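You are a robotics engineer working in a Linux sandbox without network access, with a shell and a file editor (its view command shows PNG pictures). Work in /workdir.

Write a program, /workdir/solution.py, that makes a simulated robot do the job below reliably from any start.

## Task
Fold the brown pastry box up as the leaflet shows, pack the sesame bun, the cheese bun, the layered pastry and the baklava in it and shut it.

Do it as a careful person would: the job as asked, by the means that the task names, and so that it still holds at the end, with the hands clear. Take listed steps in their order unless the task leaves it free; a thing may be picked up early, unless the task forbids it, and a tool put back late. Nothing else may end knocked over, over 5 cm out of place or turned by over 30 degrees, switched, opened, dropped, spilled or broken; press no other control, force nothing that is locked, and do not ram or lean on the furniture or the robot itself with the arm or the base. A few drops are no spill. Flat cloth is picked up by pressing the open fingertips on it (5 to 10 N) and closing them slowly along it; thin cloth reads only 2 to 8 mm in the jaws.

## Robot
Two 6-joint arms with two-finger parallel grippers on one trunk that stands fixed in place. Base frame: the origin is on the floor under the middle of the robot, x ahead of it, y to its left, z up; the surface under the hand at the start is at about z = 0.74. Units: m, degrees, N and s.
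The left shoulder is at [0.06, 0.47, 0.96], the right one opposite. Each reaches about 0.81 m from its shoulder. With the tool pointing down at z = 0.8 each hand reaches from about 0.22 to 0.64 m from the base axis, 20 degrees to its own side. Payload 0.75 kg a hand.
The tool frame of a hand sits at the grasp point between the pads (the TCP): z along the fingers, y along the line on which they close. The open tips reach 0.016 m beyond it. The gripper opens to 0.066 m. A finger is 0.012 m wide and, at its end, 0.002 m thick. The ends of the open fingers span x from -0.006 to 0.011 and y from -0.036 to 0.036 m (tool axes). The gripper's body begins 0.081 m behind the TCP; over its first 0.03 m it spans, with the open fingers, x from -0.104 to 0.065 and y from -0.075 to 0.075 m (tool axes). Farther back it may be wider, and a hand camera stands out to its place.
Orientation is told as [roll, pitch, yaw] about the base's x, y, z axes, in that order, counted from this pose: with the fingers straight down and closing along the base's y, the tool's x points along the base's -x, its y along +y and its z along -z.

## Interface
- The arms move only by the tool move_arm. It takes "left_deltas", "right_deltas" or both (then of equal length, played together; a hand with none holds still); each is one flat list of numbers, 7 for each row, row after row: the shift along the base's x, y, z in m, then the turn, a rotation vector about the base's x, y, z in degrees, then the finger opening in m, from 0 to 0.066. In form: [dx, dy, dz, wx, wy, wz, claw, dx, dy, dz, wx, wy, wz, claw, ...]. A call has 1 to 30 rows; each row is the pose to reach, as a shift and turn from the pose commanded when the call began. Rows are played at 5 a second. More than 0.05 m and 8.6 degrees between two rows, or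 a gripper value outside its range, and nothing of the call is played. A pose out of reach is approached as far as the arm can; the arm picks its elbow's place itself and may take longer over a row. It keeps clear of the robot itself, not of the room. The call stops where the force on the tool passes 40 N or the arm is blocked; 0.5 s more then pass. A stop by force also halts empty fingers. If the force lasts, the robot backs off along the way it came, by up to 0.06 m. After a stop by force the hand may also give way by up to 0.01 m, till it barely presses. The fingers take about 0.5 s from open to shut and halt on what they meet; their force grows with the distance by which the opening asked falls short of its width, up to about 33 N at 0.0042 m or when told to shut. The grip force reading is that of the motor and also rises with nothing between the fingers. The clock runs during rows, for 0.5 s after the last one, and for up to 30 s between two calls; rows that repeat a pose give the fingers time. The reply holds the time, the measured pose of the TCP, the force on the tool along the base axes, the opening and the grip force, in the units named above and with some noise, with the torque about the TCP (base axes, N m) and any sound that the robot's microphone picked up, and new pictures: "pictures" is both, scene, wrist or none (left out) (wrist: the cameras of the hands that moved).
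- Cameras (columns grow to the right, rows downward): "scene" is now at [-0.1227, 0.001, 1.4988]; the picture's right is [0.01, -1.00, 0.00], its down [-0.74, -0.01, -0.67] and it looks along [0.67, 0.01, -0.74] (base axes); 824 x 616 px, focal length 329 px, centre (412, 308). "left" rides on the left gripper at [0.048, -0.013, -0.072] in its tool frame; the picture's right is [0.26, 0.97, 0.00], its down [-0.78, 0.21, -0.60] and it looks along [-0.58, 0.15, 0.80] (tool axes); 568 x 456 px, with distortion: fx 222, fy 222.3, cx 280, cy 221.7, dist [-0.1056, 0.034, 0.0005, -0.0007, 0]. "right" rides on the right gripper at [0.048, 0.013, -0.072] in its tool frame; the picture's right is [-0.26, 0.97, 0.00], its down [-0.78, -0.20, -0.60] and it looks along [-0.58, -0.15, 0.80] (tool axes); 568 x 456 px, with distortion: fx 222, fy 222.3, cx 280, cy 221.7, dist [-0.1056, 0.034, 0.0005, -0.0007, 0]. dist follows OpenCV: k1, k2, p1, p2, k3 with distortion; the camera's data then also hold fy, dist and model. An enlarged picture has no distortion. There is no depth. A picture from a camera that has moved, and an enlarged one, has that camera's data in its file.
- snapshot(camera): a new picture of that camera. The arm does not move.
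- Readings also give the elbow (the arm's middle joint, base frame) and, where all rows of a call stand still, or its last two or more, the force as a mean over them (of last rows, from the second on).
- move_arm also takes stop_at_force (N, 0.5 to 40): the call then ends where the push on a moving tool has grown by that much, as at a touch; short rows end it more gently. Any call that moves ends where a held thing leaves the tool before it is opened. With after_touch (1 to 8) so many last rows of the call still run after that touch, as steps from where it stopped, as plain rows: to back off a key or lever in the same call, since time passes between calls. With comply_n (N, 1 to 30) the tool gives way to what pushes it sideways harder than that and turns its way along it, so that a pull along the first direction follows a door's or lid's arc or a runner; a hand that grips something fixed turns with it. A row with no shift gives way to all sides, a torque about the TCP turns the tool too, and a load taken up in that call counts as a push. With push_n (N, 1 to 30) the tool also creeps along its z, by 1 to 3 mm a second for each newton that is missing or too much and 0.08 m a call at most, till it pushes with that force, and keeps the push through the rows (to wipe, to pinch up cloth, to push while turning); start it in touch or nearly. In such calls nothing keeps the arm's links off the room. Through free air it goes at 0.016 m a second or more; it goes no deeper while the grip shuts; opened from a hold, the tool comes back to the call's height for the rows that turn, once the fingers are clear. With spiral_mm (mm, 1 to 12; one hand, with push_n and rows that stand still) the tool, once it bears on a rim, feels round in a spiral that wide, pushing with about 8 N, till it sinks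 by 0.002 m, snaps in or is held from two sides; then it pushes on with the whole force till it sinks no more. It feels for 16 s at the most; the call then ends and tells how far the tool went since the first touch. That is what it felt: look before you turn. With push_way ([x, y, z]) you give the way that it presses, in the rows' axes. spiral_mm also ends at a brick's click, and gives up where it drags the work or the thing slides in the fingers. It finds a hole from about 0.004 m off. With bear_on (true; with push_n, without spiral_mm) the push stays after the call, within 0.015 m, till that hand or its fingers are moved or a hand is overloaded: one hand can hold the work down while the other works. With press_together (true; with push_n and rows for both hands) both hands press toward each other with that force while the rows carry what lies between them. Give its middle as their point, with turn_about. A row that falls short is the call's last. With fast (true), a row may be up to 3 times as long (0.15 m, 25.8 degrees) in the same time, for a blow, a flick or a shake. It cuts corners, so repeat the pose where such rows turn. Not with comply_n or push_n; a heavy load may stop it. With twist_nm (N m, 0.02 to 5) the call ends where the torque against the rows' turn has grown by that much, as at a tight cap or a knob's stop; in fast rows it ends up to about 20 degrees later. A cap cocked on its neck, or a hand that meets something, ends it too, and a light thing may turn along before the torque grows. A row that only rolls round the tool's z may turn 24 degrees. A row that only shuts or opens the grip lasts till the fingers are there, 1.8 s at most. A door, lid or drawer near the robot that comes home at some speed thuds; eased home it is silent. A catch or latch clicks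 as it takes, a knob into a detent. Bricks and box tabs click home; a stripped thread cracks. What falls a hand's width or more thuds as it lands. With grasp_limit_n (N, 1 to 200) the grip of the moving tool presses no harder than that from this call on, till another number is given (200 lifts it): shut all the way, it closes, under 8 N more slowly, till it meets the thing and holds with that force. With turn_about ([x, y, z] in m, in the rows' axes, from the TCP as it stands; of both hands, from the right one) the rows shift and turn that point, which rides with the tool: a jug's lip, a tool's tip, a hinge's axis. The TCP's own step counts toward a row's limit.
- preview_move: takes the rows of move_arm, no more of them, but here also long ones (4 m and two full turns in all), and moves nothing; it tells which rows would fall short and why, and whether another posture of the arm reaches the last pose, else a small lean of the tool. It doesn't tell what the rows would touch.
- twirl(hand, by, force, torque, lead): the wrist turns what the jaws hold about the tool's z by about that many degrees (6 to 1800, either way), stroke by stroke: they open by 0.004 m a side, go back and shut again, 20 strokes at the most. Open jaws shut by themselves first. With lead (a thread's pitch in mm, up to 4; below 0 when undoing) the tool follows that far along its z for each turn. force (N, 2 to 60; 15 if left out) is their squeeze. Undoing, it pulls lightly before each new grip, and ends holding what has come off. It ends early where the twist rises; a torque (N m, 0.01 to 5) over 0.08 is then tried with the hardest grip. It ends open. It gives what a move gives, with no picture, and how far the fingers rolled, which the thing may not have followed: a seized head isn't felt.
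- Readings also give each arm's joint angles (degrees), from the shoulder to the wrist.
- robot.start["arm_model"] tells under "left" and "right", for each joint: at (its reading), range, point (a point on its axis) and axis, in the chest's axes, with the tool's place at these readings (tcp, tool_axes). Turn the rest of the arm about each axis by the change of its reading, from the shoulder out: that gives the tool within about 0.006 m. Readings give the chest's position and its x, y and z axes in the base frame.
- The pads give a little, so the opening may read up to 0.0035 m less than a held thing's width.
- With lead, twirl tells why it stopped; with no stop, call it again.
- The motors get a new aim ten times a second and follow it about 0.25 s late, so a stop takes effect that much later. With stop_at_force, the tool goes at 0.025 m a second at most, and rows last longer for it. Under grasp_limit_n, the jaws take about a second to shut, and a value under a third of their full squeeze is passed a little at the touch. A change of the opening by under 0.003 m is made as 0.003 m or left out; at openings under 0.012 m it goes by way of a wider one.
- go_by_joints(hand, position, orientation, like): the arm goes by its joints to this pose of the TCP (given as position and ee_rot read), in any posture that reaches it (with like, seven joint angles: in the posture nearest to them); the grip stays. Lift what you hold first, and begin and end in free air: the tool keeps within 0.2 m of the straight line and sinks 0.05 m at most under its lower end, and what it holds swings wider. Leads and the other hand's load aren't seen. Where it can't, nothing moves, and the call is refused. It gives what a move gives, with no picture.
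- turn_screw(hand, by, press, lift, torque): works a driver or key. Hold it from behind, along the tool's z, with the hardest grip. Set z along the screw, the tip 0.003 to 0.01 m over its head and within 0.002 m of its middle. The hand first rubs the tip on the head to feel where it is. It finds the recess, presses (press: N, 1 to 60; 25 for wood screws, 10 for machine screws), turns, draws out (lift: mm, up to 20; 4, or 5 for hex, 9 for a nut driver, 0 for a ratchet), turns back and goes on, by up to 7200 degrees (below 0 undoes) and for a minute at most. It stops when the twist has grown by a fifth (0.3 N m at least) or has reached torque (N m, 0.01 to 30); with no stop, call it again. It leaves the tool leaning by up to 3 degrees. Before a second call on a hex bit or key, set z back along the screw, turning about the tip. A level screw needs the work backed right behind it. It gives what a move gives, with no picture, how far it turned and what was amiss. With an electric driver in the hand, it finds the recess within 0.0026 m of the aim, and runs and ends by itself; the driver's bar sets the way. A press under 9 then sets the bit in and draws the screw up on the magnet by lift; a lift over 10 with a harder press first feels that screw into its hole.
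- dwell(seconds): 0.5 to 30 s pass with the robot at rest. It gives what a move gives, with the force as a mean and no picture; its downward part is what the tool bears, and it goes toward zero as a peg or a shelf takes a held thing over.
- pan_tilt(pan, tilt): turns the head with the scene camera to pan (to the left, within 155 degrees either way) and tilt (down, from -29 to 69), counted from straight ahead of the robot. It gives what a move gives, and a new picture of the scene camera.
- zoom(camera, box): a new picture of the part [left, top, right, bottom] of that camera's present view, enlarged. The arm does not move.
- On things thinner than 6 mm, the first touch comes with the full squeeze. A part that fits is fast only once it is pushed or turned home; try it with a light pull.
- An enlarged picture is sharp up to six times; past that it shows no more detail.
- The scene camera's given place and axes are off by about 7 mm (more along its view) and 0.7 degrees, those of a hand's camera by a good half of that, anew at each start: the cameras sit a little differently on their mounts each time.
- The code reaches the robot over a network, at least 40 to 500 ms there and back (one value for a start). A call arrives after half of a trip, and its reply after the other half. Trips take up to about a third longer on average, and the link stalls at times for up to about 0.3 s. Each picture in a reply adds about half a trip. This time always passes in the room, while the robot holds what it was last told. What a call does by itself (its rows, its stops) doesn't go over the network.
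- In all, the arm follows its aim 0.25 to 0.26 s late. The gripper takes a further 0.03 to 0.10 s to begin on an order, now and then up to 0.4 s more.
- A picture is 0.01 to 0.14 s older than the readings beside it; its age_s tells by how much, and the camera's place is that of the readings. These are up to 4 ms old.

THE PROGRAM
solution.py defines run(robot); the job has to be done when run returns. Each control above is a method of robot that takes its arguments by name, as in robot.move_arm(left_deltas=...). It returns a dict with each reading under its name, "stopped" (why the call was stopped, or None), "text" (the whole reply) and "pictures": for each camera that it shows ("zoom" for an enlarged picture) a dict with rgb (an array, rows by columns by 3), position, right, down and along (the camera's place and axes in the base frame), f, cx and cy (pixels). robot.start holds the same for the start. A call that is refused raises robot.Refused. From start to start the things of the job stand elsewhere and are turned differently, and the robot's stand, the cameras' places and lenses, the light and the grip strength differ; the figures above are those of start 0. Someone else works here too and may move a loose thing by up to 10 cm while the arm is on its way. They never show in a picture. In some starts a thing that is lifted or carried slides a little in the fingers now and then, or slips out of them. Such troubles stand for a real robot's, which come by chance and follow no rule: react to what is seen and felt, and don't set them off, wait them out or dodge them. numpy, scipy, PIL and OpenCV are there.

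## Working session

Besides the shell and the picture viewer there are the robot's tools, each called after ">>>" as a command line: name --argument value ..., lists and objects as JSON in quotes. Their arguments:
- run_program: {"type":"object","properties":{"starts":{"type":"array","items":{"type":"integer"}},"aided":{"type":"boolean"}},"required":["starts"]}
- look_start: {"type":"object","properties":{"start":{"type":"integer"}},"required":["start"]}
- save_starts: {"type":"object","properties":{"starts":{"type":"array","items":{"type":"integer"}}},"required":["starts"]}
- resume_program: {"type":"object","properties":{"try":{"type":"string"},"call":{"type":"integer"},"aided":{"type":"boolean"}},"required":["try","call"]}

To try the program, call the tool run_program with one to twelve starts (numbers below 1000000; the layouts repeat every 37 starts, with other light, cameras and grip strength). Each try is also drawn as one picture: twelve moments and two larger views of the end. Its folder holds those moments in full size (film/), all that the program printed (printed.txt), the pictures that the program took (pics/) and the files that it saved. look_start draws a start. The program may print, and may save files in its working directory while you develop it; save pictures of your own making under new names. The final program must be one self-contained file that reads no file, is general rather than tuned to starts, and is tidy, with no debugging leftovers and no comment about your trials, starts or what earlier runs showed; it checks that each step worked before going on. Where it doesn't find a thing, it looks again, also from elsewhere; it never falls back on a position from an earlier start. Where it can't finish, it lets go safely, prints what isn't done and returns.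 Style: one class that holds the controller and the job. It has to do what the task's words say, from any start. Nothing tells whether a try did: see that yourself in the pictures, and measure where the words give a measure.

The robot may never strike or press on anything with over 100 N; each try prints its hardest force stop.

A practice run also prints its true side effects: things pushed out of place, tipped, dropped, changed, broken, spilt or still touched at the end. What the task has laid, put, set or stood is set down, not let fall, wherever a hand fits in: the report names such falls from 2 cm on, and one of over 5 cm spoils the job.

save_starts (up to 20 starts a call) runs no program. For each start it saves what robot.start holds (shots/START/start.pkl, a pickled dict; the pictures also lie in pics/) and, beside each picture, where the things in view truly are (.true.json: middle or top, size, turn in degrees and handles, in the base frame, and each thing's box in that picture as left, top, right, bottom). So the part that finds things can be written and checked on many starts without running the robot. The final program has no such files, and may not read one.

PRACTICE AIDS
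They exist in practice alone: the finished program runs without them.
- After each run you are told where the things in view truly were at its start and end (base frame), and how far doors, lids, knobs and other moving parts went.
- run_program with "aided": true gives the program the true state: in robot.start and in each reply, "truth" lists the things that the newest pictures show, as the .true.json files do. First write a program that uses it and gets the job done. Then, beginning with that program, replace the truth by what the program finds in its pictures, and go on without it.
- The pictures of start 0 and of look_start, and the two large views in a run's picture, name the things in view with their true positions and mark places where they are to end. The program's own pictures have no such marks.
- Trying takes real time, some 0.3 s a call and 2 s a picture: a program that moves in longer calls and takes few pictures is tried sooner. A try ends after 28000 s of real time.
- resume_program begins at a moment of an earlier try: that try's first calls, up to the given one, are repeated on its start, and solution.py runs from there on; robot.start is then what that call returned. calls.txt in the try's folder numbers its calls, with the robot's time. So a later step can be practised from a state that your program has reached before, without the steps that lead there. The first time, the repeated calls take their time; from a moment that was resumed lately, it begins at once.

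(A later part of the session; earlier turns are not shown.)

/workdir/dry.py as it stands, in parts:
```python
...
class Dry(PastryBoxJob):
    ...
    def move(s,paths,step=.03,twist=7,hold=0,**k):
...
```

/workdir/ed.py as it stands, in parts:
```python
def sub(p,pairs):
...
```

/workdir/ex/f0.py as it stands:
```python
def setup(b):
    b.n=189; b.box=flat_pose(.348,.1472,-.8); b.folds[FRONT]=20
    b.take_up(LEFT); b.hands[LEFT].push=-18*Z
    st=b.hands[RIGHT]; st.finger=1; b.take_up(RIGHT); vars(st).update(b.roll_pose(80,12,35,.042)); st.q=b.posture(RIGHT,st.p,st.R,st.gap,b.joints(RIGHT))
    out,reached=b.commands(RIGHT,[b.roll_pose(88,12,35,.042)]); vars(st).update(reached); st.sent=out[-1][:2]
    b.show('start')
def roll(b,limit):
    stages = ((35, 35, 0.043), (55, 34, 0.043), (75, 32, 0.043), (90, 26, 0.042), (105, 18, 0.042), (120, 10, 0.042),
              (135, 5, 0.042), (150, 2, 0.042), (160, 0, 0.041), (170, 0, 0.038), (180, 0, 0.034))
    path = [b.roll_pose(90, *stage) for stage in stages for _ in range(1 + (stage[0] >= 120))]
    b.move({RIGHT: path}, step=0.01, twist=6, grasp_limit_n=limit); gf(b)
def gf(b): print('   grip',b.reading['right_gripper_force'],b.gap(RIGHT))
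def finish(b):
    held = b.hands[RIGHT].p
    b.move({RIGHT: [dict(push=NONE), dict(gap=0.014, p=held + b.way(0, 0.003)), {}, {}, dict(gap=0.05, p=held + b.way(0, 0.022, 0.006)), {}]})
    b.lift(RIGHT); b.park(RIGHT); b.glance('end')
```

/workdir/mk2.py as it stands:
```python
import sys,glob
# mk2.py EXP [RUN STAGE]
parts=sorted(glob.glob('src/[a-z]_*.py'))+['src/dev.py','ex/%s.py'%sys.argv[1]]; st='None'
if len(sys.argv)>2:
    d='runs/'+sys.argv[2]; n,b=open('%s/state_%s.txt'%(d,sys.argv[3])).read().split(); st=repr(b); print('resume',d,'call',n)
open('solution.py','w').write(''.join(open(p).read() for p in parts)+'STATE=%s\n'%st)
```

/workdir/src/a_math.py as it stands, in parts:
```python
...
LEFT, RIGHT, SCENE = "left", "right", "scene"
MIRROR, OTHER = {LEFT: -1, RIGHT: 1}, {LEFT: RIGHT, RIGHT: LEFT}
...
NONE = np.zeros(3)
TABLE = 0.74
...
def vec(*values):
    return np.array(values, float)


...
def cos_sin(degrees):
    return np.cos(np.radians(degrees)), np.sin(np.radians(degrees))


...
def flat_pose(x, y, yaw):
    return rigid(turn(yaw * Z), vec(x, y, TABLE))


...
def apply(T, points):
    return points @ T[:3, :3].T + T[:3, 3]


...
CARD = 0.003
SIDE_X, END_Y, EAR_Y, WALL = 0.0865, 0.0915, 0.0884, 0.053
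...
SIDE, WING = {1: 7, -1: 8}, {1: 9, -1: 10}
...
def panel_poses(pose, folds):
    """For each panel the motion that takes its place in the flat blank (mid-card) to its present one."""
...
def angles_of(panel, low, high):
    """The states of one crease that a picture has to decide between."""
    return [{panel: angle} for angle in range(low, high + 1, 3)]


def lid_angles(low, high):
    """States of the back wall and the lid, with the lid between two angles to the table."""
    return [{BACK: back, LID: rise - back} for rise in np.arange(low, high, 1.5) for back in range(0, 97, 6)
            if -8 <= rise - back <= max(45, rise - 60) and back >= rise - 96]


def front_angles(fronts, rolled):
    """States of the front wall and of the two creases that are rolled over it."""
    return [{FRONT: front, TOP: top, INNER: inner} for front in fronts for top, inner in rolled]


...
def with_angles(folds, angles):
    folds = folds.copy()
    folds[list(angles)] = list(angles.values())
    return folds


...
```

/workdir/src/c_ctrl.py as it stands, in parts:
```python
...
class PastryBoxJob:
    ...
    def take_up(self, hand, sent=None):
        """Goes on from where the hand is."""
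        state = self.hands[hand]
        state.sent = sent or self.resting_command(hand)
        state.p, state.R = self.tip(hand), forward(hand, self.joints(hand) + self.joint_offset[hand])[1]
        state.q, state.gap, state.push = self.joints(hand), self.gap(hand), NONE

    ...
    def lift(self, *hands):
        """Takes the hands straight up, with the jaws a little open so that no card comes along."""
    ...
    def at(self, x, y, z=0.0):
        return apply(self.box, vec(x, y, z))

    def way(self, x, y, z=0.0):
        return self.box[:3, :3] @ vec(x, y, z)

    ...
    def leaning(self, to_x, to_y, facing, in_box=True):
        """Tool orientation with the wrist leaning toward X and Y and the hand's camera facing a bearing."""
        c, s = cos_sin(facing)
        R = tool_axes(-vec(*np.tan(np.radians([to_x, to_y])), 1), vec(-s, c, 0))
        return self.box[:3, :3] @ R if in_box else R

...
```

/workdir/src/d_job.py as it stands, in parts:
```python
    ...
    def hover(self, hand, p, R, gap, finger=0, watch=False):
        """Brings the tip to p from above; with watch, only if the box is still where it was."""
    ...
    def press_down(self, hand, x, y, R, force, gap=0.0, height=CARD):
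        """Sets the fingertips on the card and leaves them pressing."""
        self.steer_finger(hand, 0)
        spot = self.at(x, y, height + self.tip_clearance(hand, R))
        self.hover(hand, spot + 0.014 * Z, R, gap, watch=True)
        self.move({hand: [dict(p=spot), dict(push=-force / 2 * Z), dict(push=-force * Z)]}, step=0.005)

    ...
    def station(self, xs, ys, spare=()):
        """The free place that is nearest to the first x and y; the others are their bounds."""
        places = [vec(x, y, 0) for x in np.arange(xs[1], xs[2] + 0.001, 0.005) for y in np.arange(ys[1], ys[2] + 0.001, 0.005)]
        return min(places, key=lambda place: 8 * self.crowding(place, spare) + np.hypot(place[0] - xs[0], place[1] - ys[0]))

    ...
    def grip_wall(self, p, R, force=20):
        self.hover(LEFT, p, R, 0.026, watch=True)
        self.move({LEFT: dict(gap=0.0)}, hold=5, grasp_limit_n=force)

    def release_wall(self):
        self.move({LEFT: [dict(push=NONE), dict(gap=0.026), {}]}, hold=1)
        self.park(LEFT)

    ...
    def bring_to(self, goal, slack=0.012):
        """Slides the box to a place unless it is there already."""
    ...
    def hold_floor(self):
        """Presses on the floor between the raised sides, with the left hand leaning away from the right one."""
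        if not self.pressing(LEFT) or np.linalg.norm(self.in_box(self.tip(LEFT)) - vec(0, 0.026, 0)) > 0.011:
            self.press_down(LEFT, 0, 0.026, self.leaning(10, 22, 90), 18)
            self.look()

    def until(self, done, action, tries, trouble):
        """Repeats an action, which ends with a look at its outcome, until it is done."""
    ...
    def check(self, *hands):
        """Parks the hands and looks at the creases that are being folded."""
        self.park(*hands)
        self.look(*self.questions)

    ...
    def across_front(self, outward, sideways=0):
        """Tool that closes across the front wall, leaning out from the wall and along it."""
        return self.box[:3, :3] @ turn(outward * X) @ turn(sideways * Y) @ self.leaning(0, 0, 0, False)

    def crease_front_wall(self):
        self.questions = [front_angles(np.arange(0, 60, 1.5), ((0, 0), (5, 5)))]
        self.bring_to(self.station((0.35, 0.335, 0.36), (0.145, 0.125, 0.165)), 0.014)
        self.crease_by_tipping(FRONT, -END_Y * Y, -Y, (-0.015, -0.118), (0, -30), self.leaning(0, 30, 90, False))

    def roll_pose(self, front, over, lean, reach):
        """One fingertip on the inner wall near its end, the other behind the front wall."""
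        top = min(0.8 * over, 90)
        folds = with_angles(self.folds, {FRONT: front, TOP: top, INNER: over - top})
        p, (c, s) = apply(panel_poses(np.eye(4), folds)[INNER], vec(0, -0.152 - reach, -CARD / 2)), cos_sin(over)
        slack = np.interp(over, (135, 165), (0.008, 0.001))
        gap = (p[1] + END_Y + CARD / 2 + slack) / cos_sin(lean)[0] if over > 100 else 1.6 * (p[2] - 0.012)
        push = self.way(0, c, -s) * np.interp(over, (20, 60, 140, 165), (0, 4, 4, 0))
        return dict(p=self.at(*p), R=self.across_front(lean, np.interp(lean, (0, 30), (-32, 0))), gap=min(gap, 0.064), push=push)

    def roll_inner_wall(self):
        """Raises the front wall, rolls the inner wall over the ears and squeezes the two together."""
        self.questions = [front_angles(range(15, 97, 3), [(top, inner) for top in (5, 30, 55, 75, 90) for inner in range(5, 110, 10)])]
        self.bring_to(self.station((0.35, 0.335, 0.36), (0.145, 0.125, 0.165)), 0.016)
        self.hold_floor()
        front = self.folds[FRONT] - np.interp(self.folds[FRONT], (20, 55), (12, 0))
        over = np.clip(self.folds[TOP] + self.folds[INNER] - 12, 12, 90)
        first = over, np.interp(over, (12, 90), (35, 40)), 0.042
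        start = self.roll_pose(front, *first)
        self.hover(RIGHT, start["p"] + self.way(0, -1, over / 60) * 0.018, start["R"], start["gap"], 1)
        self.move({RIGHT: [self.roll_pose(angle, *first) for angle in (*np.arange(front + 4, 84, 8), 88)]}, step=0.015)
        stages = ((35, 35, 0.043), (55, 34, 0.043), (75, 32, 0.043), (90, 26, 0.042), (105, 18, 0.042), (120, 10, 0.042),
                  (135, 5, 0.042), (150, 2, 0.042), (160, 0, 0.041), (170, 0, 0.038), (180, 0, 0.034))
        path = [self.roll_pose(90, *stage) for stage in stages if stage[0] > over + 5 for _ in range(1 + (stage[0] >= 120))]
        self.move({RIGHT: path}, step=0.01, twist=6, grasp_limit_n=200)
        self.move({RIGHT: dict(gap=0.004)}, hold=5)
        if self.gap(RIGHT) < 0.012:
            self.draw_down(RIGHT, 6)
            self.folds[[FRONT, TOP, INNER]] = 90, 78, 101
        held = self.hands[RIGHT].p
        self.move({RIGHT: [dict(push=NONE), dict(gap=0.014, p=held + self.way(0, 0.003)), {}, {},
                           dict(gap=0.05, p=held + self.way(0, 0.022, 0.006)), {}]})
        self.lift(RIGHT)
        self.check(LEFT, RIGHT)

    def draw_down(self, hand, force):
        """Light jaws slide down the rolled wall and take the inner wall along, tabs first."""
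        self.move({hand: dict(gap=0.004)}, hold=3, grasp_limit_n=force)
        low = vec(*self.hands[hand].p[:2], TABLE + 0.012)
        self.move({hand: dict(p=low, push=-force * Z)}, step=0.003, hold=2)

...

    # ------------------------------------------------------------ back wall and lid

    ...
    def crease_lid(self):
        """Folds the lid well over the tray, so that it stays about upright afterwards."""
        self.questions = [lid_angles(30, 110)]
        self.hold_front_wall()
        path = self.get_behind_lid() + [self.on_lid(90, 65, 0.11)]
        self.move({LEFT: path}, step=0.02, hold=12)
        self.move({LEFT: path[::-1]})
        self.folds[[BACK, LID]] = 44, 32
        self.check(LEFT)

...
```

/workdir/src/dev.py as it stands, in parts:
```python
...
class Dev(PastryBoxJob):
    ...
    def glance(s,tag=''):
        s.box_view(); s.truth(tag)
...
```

>>> resume_program --try "076_start38" --call 189 --aided true

```text
start 38: the program ran to its end; ended at 492 s after 9 calls; force stops 0; side effects: none; picture: runs/078_start38/film.png
truly, at the start (base frame, m): brown pastry box middle [0.452, 0.129, 0.741], turned -12.0 degrees; sesame bun middle [0.425, -0.237, 0.759], turned -153.0 degrees; brown pastry box inside top [0.452, 0.131, 0.743], turned -12.0 degrees; cheese bun middle [0.399, -0.367, 0.759], turned -153.0 degrees; layered pastry middle [0.352, -0.274, 0.757], turned -153.0 degrees; baklava middle [0.472, -0.33, 0.756], turned -153.0 degrees; pastry pan middle [0.412, -0.302, 0.744], turned -153.0 degrees; brown pastry box left front ear middle [0.317, 0.038, 0.741], turned to -0.0 degrees (shut 90.0, open 0.0); brown pastry box wall top middle [0.421, -0.016, 0.741], turned to -0.0 degrees (shut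 90.0, open 0.0); brown pastry box front wall middle [0.427, 0.013, 0.741], turned to -0.0 degrees (shut 90.0, open 0.0); brown pastry box inner wall middle [0.415, -0.045, 0.741], turned to -0.0 degrees (shut 90.0, open 0.0); brown pastry box left side middle [0.341, 0.153, 0.741], turned to 0.0 degrees (shut 90.0, open 0.0); brown pastry box right front ear middle [0.538, -0.01, 0.741], turned to -0.0 degrees (shut 90.0, open 0.0); brown pastry box left back ear middle [0.366, 0.268, 0.741], turned to 0.0 degrees (shut 90.0, open 0.0); brown pastry box right side middle [0.563, 0.105, 0.741], turned to 0.0 degrees (shut 90.0, open 0.0); brown pastry box back wall middle [0.477, 0.245, 0.741], turned to -0.0 degrees (shut 90.0, open 0.0)
truly, at the end (base frame, m): brown pastry box middle [0.356, 0.151, 0.741], turned 0.0 degrees; sesame bun middle [0.425, -0.237, 0.759], turned -153.0 degrees; brown pastry box inside top [0.356, 0.153, 0.743], turned 0.0 degrees; cheese bun middle [0.399, -0.367, 0.759], turned -153.0 degrees; layered pastry middle [0.352, -0.274, 0.757], turned -153.0 degrees; baklava middle [0.472, -0.33, 0.756], turned -153.0 degrees; brown pastry box right back ear middle [0.413, 0.24, 0.768], turned to 87.6 degrees (shut 90.0, open 0.0); brown pastry box left back ear middle [0.299, 0.24, 0.768], turned to 88.1 degrees (shut 90.0, open 0.0); brown pastry box back wall middle [0.356, 0.269, 0.742], turned to 1.5 degrees (shut 90.0, open 0.0); brown pastry box right side middle [0.442, 0.151, 0.768], turned to 90.1 degrees (shut 90.0, open 0.0); brown pastry box left side middle [0.269, 0.151, 0.768], turned to 90.0 degrees (shut 90.0, open 0.0); brown pastry box inner wall middle [0.356, 0.066, 0.77], turned to 102.5 degrees (shut 90.0, open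 0.0); brown pastry box front wall middle [0.356, 0.059, 0.768], turned to 89.6 degrees (shut 90.0, open 0.0); brown pastry box wall top middle [0.356, 0.063, 0.795], turned to 76.5 degrees (shut 90.0, open 0.0); brown pastry box left front ear middle [0.299, 0.063, 0.768], turned to 89.6 degrees (shut 90.0, open 0.0); brown pastry box lid middle [0.356, 0.382, 0.743], turned to -1.6 degrees (shut 90.0, open 0.0)
truly, parts that move: brown pastry box left front ear turns from 90 (shut) to 0 (open) degrees: -0 at the start, -0 to 89.8 on the way, 89.6 at the end; brown pastry box wall top turns from 90 (shut) to 0 (open) degrees: -0 at the start, -0 to 76.5 on the way, 76.5 at the end; brown pastry box front wall turns from 90 (shut) to 0 (open) degrees: -0 at the start, -0 to 90.3 on the way, 89.6 at the end; brown pastry box inner wall turns from 90 (shut) to 0 (open) degrees: -0 at the start, -0 to 110 on the way, 102.5 at the end; brown pastry box left side turns from 90 (shut) to 0 (open) degrees: 0 at the start, 0 to 90.1 on the way, 90 at the end; brown pastry box right front ear turns from 90 (shut) to 0 (open) degrees: -0 at the start, -0 to 89.8 on the way, 89.6 at the end; brown pastry box left back ear turns from 90 (shut) to 0 (open) degrees: 0 at the start, 0 to 88.1 on the way, 88.1 at the end; brown pastry box right side turns from 90 (shut) to 0 (open) degrees: 0 at the start, 0 to 90.1 on the way, 90.1 at the end
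```

```bash
cd /workdir; cat runs/078*/log.txt | cut -c1-200
```

```text
[189] start l B [-0.9 31.   4.2] err [0. 0. 0.] F [-0.9  3.3 24.5] g 0.0 q [ 33  32 111  37  39  89]
[189] start r B [  3.9 -90.4 103.4] err [ 3.9 -3.8 -0.1] F [-2.8 -5.6  1.1] g 63.8 q [52 36 87 41 32 23]
[190] roll:1786 r B [  0.2 -77.6  22.4] err [0.2 4.9 1.9] F [ 4.8 10.4 -3.7] g 13.6 q [ 71  58  56 -33  58  87]
   grip 15.2 0.0136
[191] experiment:1794 r B [  0.3 -82.5  22.7] err [ 0.3 -0.   2.2] F [ -4.8 -11.6   5.7] g 8.3 q [ 71  58  55 -33  60  87]
   grip 21.4 0.0083
[192] experiment:1795 r B [ -0.2 -81.1  21.6] err [-0.2  1.4  1.1] F [ 2.2  7.8 -0.2] g 9.9 q [ 71  58  56 -33  59  87]
   grip 4.3 0.0099
STOPPED stopped in row 5 (right hand): the held thing left the tool; the commanded pose is now the measured one []
[194] experiment:1796 r B [ -2.6 -83.2   6.8] err [-2.6 -0.7 -5.2] F [-0.1  0.3  9.7] g 8.2 q [ 71  59  56 -33  58  88]
   grip 32.8 0.0082
[195] finish:1790 r B [ -2.2 -61.   14.9] err [-2.2 -0.5 -3.1] F [ 0.1 -1.3 -2.4] g 50.2 q [ 71  59  55 -33  59  87]
  > end [198] true [0.356, 0.151, 0.741] 0.0 tilt 0 est-true [-8.  -3.8] -0.8  fw=89.6/20 top=76.5/0 in=102.5/0 bw=2/0 lid=-2?/0 S+=90/89 S-=90/88 W-=1?/0 E+f=90/86 E+b=88/88 E-f=90/85 E-b=88/88
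```

```bash
cd /workdir; cp ex/f0.py ex/f3.py; cat >> ex/f3.py <<'E'
def experiment(b):
    setup(b); roll(b,200)
    b.move({RIGHT: dict(gap=0.004)}, hold=5); gf(b)
    b.move({RIGHT: dict(gap=0.009)}, hold=3); gf(b)
    b.move({RIGHT: dict(gap=0.0)}, hold=4, grasp_limit_n=7); gf(b)
    b.move({RIGHT: dict(p=vec(*b.hands[RIGHT].p[:2], TABLE + 0.012), push=-10 * Z)}, step=0.003, hold=2); gf(b)
    finish(b)
E
python3 mk2.py f3 076_start38 s3
```

```text
resume runs/076_start38 call 153
```

>>> resume_program --try "076_start38" --call 189 --aided true

```text
start 38: the program ran to its end; ended at 491 s after 9 calls; force stops 0; side effects: pastry box is still touched; picture: runs/079_start38/film.png
truly, at the start (base frame, m): brown pastry box middle [0.452, 0.129, 0.741], turned -12.0 degrees; sesame bun middle [0.425, -0.237, 0.759], turned -153.0 degrees; brown pastry box inside top [0.452, 0.131, 0.743], turned -12.0 degrees; cheese bun middle [0.399, -0.367, 0.759], turned -153.0 degrees; layered pastry middle [0.352, -0.274, 0.757], turned -153.0 degrees; baklava middle [0.472, -0.33, 0.756], turned -153.0 degrees; pastry pan middle [0.412, -0.302, 0.744], turned -153.0 degrees; brown pastry box left front ear middle [0.317, 0.038, 0.741], turned to -0.0 degrees (shut 90.0, open 0.0); brown pastry box wall top middle [0.421, -0.016, 0.741], turned to -0.0 degrees (shut 90.0, open 0.0); brown pastry box front wall middle [0.427, 0.013, 0.741], turned to -0.0 degrees (shut 90.0, open 0.0); brown pastry box inner wall middle [0.415, -0.045, 0.741], turned to -0.0 degrees (shut 90.0, open 0.0); brown pastry box left side middle [0.341, 0.153, 0.741], turned to 0.0 degrees (shut 90.0, open 0.0); brown pastry box right front ear middle [0.538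, -0.01, 0.741], turned to -0.0 degrees (shut 90.0, open 0.0); brown pastry box left back ear middle [0.366, 0.268, 0.741], turned to 0.0 degrees (shut 90.0, open 0.0); brown pastry box right side middle [0.563, 0.105, 0.741], turned to 0.0 degrees (shut 90.0, open 0.0); brown pastry box back wall middle [0.477, 0.245, 0.741], turned to -0.0 degrees (shut 90.0, open 0.0)
truly, at the end (base frame, m): brown pastry box middle [0.356, 0.151, 0.741], turned 0.0 degrees; sesame bun middle [0.425, -0.237, 0.759], turned -153.0 degrees; brown pastry box inside top [0.356, 0.153, 0.743], turned 0.0 degrees; cheese bun middle [0.399, -0.367, 0.759], turned -153.0 degrees; layered pastry middle [0.352, -0.274, 0.757], turned -153.0 degrees; baklava middle [0.472, -0.33, 0.756], turned -153.0 degrees; brown pastry box left back ear middle [0.299, 0.241, 0.768], turned to 88.1 degrees (shut 90.0, open 0.0); brown pastry box right back ear middle [0.413, 0.241, 0.768], turned to 87.7 degrees (shut 90.0, open 0.0); brown pastry box back wall middle [0.356, 0.27, 0.742], turned to 1.6 degrees (shut 90.0, open 0.0); brown pastry box left side middle [0.269, 0.151, 0.768], turned to 90.1 degrees (shut 90.0, open 0.0); brown pastry box right side middle [0.442, 0.151, 0.768], turned to 90.1 degrees (shut 90.0, open 0.0); brown pastry box inner wall middle [0.356, 0.067, 0.77], turned to 100.1 degrees (shut 90.0, open 0.0); brown pastry box front wall middle [0.356, 0.06, 0.768], turned to 89.6 degrees (shut 90.0, open 0.0); brown pastry box wall top middle [0.356, 0.063, 0.795], turned to 79.0 degrees (shut 90.0, open 0.0); brown pastry box left front ear middle [0.298, 0.063, 0.768], turned to 89.6 degrees (shut 90.0, open 0.0); brown pastry box lid middle [0.356, 0.383, 0.743], turned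 to -1.5 degrees (shut 90.0, open 0.0)
truly, parts that move: brown pastry box left front ear turns from 90 (shut) to 0 (open) degrees: -0 at the start, -0 to 90 on the way, 89.6 at the end; brown pastry box wall top turns from 90 (shut) to 0 (open) degrees: -0 at the start, -0 to 79.2 on the way, 79 at the end; brown pastry box front wall turns from 90 (shut) to 0 (open) degrees: -0 at the start, -0 to 90.4 on the way, 89.6 at the end; brown pastry box inner wall turns from 90 (shut) to 0 (open) degrees: -0 at the start, -0 to 110 on the way, 100.1 at the end; brown pastry box left side turns from 90 (shut) to 0 (open) degrees: 0 at the start, 0 to 90.1 on the way, 90.1 at the end; brown pastry box right front ear turns from 90 (shut) to 0 (open) degrees: -0 at the start, -0 to 90 on the way, 89.6 at the end; brown pastry box left back ear turns from 90 (shut) to 0 (open) degrees: 0 at the start, 0 to 88.1 on the way, 88.1 at the end; brown pastry box right side turns from 90 (shut) to 0 (open) degrees: 0 at the start, 0 to 90.1 on the way, 90.1 at the end
```

```bash
cd /workdir; cat runs/079*/log.txt | cut -c1-200
```

```text
[189] start l B [-0.9 31.   4.2] err [0. 0. 0.] F [-0.9  3.3 24.5] g 0.0 q [ 33  32 111  37  39  89]
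[189] start r B [  3.9 -90.4 103.4] err [ 3.9 -3.8 -0.1] F [-2.8 -5.6  1.1] g 63.8 q [52 36 87 41 32 23]
[190] roll:1786 r B [  0.2 -77.6  22.4] err [0.2 4.9 1.9] F [ 4.8 10.4 -3.7] g 13.6 q [ 71  58  56 -33  58  87]
   grip 15.2 0.0136
[191] experiment:1794 r B [  0.3 -82.5  22.7] err [ 0.3 -0.   2.2] F [ -4.8 -11.6   5.7] g 8.3 q [ 71  58  55 -33  60  87]
   grip 21.4 0.0083
[192] experiment:1795 r B [ -0.2 -81.1  21.6] err [-0.2  1.4  1.1] F [ 2.3  8.3 -0.2] g 9.9 q [ 71  58  56 -33  59  87]
   grip 4.3 0.0099
[193] experiment:1796 r B [ -0.2 -81.9  21.3] err [-0.2  0.6  0.8] F [ -6.2 -14.2   6.5] g 8.6 q [ 71  59  54 -32  61  86]
   grip 16.0 0.0086
[194] experiment:1797 r B [  1.3 -81.7  15.4] err [1.3 0.8 3.4] F [-3.6 -8.2 16.8] g 8.8 q [ 71  60  53 -33  61  87]
   grip 16.1 0.0088
SOUND ['heard: click, click']
[195] finish:1790 r B [  0.3 -60.5  20.1] err [ 0.3 -0.   2.1] F [ 0.8  4.8 -2.4] g 49.8 q [ 71  58  56 -33  59  87]
  > end [198] true [0.356, 0.151, 0.741] 0.0 tilt 0 est-true [-8.  -3.8] -0.8  fw=89.6/20 top=79.0/0 in=100.1/0 bw=2/0 lid=-2?/0 S+=90/89 S-=90/88 W-=1?/0 E+f=90/86 E+b=88/88 E-f=90/85 E-b=88/88
```

```bash
cd /workdir; grep -n "def front_angles" -A8 src/a_math.py; grep -n "def lid_angles" -A10 src/a_math.py; grep -n "def angles_of" -A4 src/a_math.py; grep -n "def fit_state" -B32 -A40 src/a_math.py; cat ed.py
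```

```text
278:def front_angles(fronts, rolled):
279-    """States of the front wall and of the two creases that are rolled over it."""
280-    return [{FRONT: front, TOP: top, INNER: inner} for front in fronts for top, inner in rolled]
281-
282-
283-# ---------------------------------------------------------------- pictures
284-
285-def make_view(picture):
286-    """A picture with its camera as the robot tells it, made ready for finding edges."""
272:def lid_angles(low, high):
273-    """States of the back wall and the lid, with the lid between two angles to the table."""
274-    return [{BACK: back, LID: rise - back} for rise in np.arange(low, high, 1.5) for back in range(0, 97, 6)
275-            if -8 <= rise - back <= max(45, rise - 60) and back >= rise - 96]
276-
277-
278-def front_angles(fronts, rolled):
279-    """States of the front wall and of the two creases that are rolled over it."""
280-    return [{FRONT: front, TOP: top, INNER: inner} for front in fronts for top, inner in rolled]
281-
282-
267:def angles_of(panel, low, high):
268-    """The states of one crease that a picture has to decide between."""
269-    return [{panel: angle} for angle in range(low, high + 1, 3)]
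270-
271-
428-
429-def fit_on_table(views, pose, folds, free=(), reaches=(8, 5, 3, 3)):
430-    fit = fit_box(views, pose, folds, (0.01, 0.01, 1e-4, 0.01, 0.01, 3), free, reaches=reaches)
431-    fit.pose = flat_pose(*place_of(fit.pose))
432-    return fit
433-
434-
435-def fit_place(views, pose, folds):
436-    """The card has so many parallel edges that the fit is also tried a little to each side."""
437-    fit = fit_on_table(views, pose, folds, reaches=(20, 12, 8, 5, 3, 3))
438-    others = [fit_on_table(views, fit.pose @ rigid(np.eye(3), 0.008 * way), folds) for way in (X, -X, Y, -Y)]
439-    return max([fit] + others, key=lambda fit: fit.hits)
440-
441-
442-def creases_in(questions):
443-    return sorted({panel for states in questions for panel in states[0]})
444-
445-
446-def sure_part(folds, questions):
447-    """The model without the panels that hang on the creases in question."""
448-    return with_angles(folds, dict.fromkeys(creases_in(questions), np.nan))
449-
450-
451-def best_answers(views, pose, folds, states, count):
452-    """The best of the states that differ clearly from one another."""
453-    best = []
454-    for tried in sorted((with_angles(folds, state) for state in states), key=lambda tried: -support(views, pose, tried)):
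455-        if len(best) < count and all(np.nanmax(np.abs(tried - other)) > 14 for other in best):
456-            best.append(tried)
457-    return best
458-
459-
460:def fit_state(views, pose, folds, questions):
461-    """Fits the place, then the creases: from what is expected, unless other answers to the questions are clearly better."""
462-    sure = sure_part(folds, questions)
463-    fit = fit_place(views, pose, sure)
464-    if not questions:
465-        return fit
466-    pose, asked = fit.pose, creases_in(questions)
467-    answers = best_answers(views, pose, sure, questions[0], 3)
468-    for states in questions[1:]:
469-        answers = [best_answers(views, pose, answer, states, 1)[0] for answer in answers]
470-    fits = [fit_on_table(views, pose, start, asked) for start in [folds] + answers]
471-    return max(fits, key=lambda fit: support(views, fit.pose, fit.folds) + 20 * fit.panel_quality[asked].min() + 5 * (fit is fits[0]))
472-
473-
474-def top_view(view, image, xs, ys, height=0.0):
475-    """The image as seen from straight above, rows along x and columns along y."""
476-    x, y = np.meshgrid(xs, ys, indexing="ij")
477-    return sample(image, project(view, np.stack([x, y, np.full(x.shape, TABLE + height)], -1)))
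478-
479-
480-def edge_maps(view, hidden, middle, span, cell, rating):
481-    """The table seen from above, rated as an edge of each of 24 directions from the colours to its left and right."""
482-    xs, ys = (np.arange(-span, span, cell) + x for x in middle[:2])
483-    seen = cv2.erode(top_view(view, 1 - hidden, xs, ys), np.ones((5, 5))) > 0.5
484-    sides = [cv2.GaussianBlur(top_view(view, view.log, xs - s * cell, ys + c * cell), (0, 0), 0.7)
485-             for c, s in zip(*cos_sin(np.arange(0, 360, 15)))]
486-    edges = [cv2.dilate(edge * seen, np.ones((3, 3))) for edge in rating(np.array(sides), np.roll(sides, 12, 0))]
487-    return SimpleNamespace(edges=edges, seen=seen, corner=(xs[0], ys[0]), cell=cell, eye=view.pose[:3, 3])
488-
489-
490-def edge_votes(maps, points, ways, shifts):
491-    """For each shift along x and y, how well edge points with their directions meet the edges in the maps."""
492-    votes = np.zeros((len(shifts), len(shifts)))
493-    for ray, way in zip(points - maps.eye, ways):
494-        scale, way = (TABLE - maps.eye[2]) / min(ray[2], -0.01), way - ray * way[2] / min(ray[2], -0.01)
495-        rows, columns = (np.round((maps.eye[k] + (ray[k] + shifts) * scale - maps.corner[k]) / maps.cell).astype(int)
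496-                         for k in (0, 1))
497-        edge = maps.edges[round(np.degrees(np.arctan2(way[1], way[0])) / 15) % 24]
498-        votes += edge.take(rows, 0, mode="clip").take(columns, 1, mode="clip")
499-    return votes
500-
def sub(p,pairs):
    s=open(p).read()
    for a,b in pairs:
        if isinstance(a,tuple):
            i=s.index(a[0]); j=s.index(a[1],i); s=s[:i]+b+s[j:]
        else:
            assert s.count(a)==1,(s.count(a),a); s=s.replace(a,b)
    open(p,'w').write(s)
```

```bash
cd /workdir; python3 - <<'E'
from ed import sub
sub('src/d_job.py',[
(("    def roll_pose(self","    # ------------------------------------------------------------ back wall and lid"),
'''    def roll_pose(self, front, over, lean, reach):
        """One fingertip on the inner wall near its end, the other behind the front wall.

        A straight inner wall takes the front wall along; with a creased one, the other finger has to stand it up.
        """
        top, creased = min(0.8 * over, 90), self.folds[TOP] + self.folds[INNER] > 60
        folds = with_angles(self.folds, {FRONT: front, TOP: top, INNER: over - top})
        p, (c, s) = apply(panel_poses(np.eye(4), folds)[INNER], vec(0, -0.152 - reach, -CARD / 2)), cos_sin(over)
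        slack = 0.001 if creased else np.interp(over, (135, 165), (0.008, 0.001))
        gap = (p[1] + END_Y + CARD / 2 + slack) / cos_sin(lean)[0] if over > 80 else 1.6 * (p[2] - 0.012)
        push = (self.way(0, 1) if creased else self.way(0, c, -s)) * np.interp(over, (20, 60, 140, 165), (0, 4, 4, 0))
        return dict(p=self.at(*p), R=self.across_front(lean, np.interp(lean, (0, 30), (-32, 0))), gap=min(gap, 0.064), push=push)

    def roll_inner_wall(self):
        """Raises the front wall, rolls the inner wall over the ears and squeezes the two together."""
        self.bring_to(self.station((0.35, 0.335, 0.36), (0.145, 0.125, 0.165)), 0.016)
        self.hold_floor()
        front = self.folds[FRONT] - np.interp(self.folds[FRONT], (20, 55), (12, 0))
        over = np.clip(self.folds[TOP] + self.folds[INNER] - 12, 12, 75)
        first = over, np.interp(over, (12, 75), (35, 40)), np.interp(over, (12, 75), (0.042, 0.045))
        start = self.roll_pose(front, *first)
        self.hover(RIGHT, start["p"] + self.way(0, -1, over / 60) * 0.018, start["R"], start["gap"], 1)
        self.move({RIGHT: [self.roll_pose(angle, *first) for angle in (*np.arange(front + 4, 84, 8), 88)]}, step=0.015)
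        stages = ((35, 35, 0.043), (55, 34, 0.043), (75, 32, 0.043), (90, 26, 0.042), (105, 18, 0.042), (120, 10, 0.042),
                  (135, 5, 0.042), (150, 2, 0.042), (160, 0, 0.041), (170, 0, 0.038), (180, 0, 0.034))
        path = [self.roll_pose(90, *stage) for stage in stages if stage[0] > over + 5 for _ in range(1 + (stage[0] >= 120))]
        self.move({RIGHT: path}, step=0.01, twist=6, grasp_limit_n=200)
        self.move({RIGHT: dict(gap=0.004)}, hold=5)
        if self.gap(RIGHT) < 0.012:
            self.draw_down(RIGHT)
            self.folds[[FRONT, TOP, INNER]] = 90, 78, 101
        held = self.hands[RIGHT].p
        self.move({RIGHT: [dict(push=NONE), dict(gap=0.014, p=held + self.way(0, 0.003)), {}, {},
                           dict(gap=0.05, p=held + self.way(0, 0.022, 0.006)), {}]})
        self.lift(RIGHT)
        self.check(LEFT, RIGHT)

    def draw_down(self, hand):
        """The jaws ease their squeeze, slide down the rolled wall and take the inner wall along, tabs first."""
        self.move({hand: dict(gap=0.009)}, hold=3)
        self.move({hand: dict(gap=0.0)}, hold=4, grasp_limit_n=5)
        self.move({hand: dict(p=vec(*self.hands[hand].p[:2], TABLE + 0.013), push=-12 * Z)}, step=0.003, hold=2)

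    def seat_tabs(self):
        """Presses on the wall's top, which squares it and drives the tabs home; if they do not click, squeezes the wall again."""
        self.folds[[FRONT, TOP, INNER]] = 90
        self.press_down(RIGHT, 0, -0.082, self.leaning(0, -30, -90), 15, 0.06, height=WALL + CARD)
        self.move({RIGHT: [dict(push=-force * Z) for force in (20, 20, 24, 24, 28)]}, hold=5)
        self.check(RIGHT)
        self.locked = self.clicks >= 2
        if not self.locked and self.folds[FRONT] > 80:
            self.grip_wall(self.at(0, -0.088, 0.026), self.across_front(0), 200)
            self.draw_down(LEFT)
            self.release_wall()
            self.check()

    def work_on_front_wall(self):
        sprung = front_angles(range(15, 76, 3), [(top, inner) for top in (5, 30, 55) for inner in range(5, 80, 10)])
        self.questions = [sprung + front_angles((87, 90), ((75, 104), (90, 90)))]
        if self.folds[FRONT] < 15:
            self.crease_front_wall()
        elif self.folds[FRONT] < 80 and self.clicks < 2:
            self.roll_inner_wall()
        else:
            self.seat_tabs()

    def build_front_wall(self):
        self.until(lambda: self.locked, self.work_on_front_wall, 10, "the front wall does not lock")
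        self.folds[[FRONT, TOP, INNER, *SIDE.values()]] = 90

'''),
("        self.questions = [lid_angles(30, 110)]\n","        self.questions = lid_angles(30, 110), angles_of(FLAP, -60, 30)\n"),
])
E
cat > ex/g1.py <<'E'
def experiment(b):
    b.n=198; b.box=flat_pose(.3524,.148,.2); b.folds[[FRONT,TOP,INNER]]=50,45,72
    for h in MIRROR:
        b.hands[h].finger=0; b.hands[h].push=NONE; b.take_up(h)
    b.build_front_wall(); b.glance('end')
E
python3 mk2.py g1 076_start38 s3
```

```text
resume runs/076_start38 call 153
```

>>> resume_program --try "076_start38" --call 198 --aided true

```text
start 38: the program ran to its end; ended at 981 s after 229 calls; force stops 10, the hardest at 47 N; side effects: none; picture: runs/080_start38/film.png
truly, at the start (base frame, m): brown pastry box middle [0.452, 0.129, 0.741], turned -12.0 degrees; sesame bun middle [0.425, -0.237, 0.759], turned -153.0 degrees; brown pastry box inside top [0.452, 0.131, 0.743], turned -12.0 degrees; cheese bun middle [0.399, -0.367, 0.759], turned -153.0 degrees; layered pastry middle [0.352, -0.274, 0.757], turned -153.0 degrees; baklava middle [0.472, -0.33, 0.756], turned -153.0 degrees; pastry pan middle [0.412, -0.302, 0.744], turned -153.0 degrees; brown pastry box left front ear middle [0.317, 0.038, 0.741], turned to -0.0 degrees (shut 90.0, open 0.0); brown pastry box wall top middle [0.421, -0.016, 0.741], turned to -0.0 degrees (shut 90.0, open 0.0); brown pastry box front wall middle [0.427, 0.013, 0.741], turned to -0.0 degrees (shut 90.0, open 0.0); brown pastry box inner wall middle [0.415, -0.045, 0.741], turned to -0.0 degrees (shut 90.0, open 0.0); brown pastry box left side middle [0.341, 0.153, 0.741], turned to 0.0 degrees (shut 90.0, open 0.0); brown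 pastry box right front ear middle [0.538, -0.01, 0.741], turned to -0.0 degrees (shut 90.0, open 0.0); brown pastry box left back ear middle [0.366, 0.268, 0.741], turned to 0.0 degrees (shut 90.0, open 0.0); brown pastry box right side middle [0.563, 0.105, 0.741], turned to 0.0 degrees (shut 90.0, open 0.0); brown pastry box back wall middle [0.477, 0.245, 0.741], turned to -0.0 degrees (shut 90.0, open 0.0)
truly, at the end (base frame, m): brown pastry box middle [0.367, 0.147, 0.741], turned 1.0 degrees; sesame bun middle [0.425, -0.237, 0.759], turned -153.0 degrees; brown pastry box inside top [0.367, 0.149, 0.743], turned 1.0 degrees; cheese bun middle [0.399, -0.367, 0.759], turned -153.0 degrees; layered pastry middle [0.352, -0.274, 0.757], turned -153.0 degrees; baklava middle [0.472, -0.33, 0.756], turned -153.0 degrees; brown pastry box lid flap middle [0.362, 0.487, 0.742], turned to -0.0 degrees (shut 90.0, open 0.0); brown pastry box left lid wing middle [0.261, 0.381, 0.743], turned to 1.1 degrees (shut 90.0, open 0.0); brown pastry box lid middle [0.364, 0.379, 0.742], turned to -1.8 degrees (shut 90.0, open 0.0); brown pastry box right lid wing middle [0.466, 0.384, 0.742], turned to 0.1 degrees (shut 90.0, open 0.0); pastry pan middle [0.412, -0.302, 0.744], turned -153.0 degrees; brown pastry box left back ear middle [0.308, 0.236, 0.768], turned to 87.9 degrees (shut 90.0, open 0.0); brown pastry box back wall middle [0.365, 0.266, 0.742], turned to 1.4 degrees (shut 90.0, open 0.0); brown pastry box right back ear middle [0.423, 0.238, 0.768], turned to 87.5 degrees (shut 90.0, open 0.0)
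truly, parts that move: brown pastry box left front ear turns from 90 (shut) to 0 (open) degrees: -0 at the start, -0 to 105.4 on the way, 86.7 at the end; brown pastry box wall top turns from 90 (shut) to 0 (open) degrees: -0 at the start, -0 to 74 on the way, 52.2 at the end; brown pastry box front wall turns from 90 (shut) to 0 (open) degrees: -0 at the start, -0 to 91 on the way, 52.3 at the end; brown pastry box inner wall turns from 90 (shut) to 0 (open) degrees: -0 at the start, -0 to 110.1 on the way, 63.1 at the end; brown pastry box left side turns from 90 (shut) to 0 (open) degrees: 0 at the start, 0 to 90.3 on the way, 89.1 at the end; brown pastry box right front ear turns from 90 (shut) to 0 (open) degrees: -0 at the start, -0 to 105.4 on the way, 86.7 at the end; brown pastry box left back ear turns from 90 (shut) to 0 (open) degrees: 0 at the start, 0 to 88.1 on the way, 87.9 at the end; brown pastry box right side turns from 90 (shut) to 0 (open) degrees: 0 at the start, 0 to 90.3 on the way, 89.1 at the end
```

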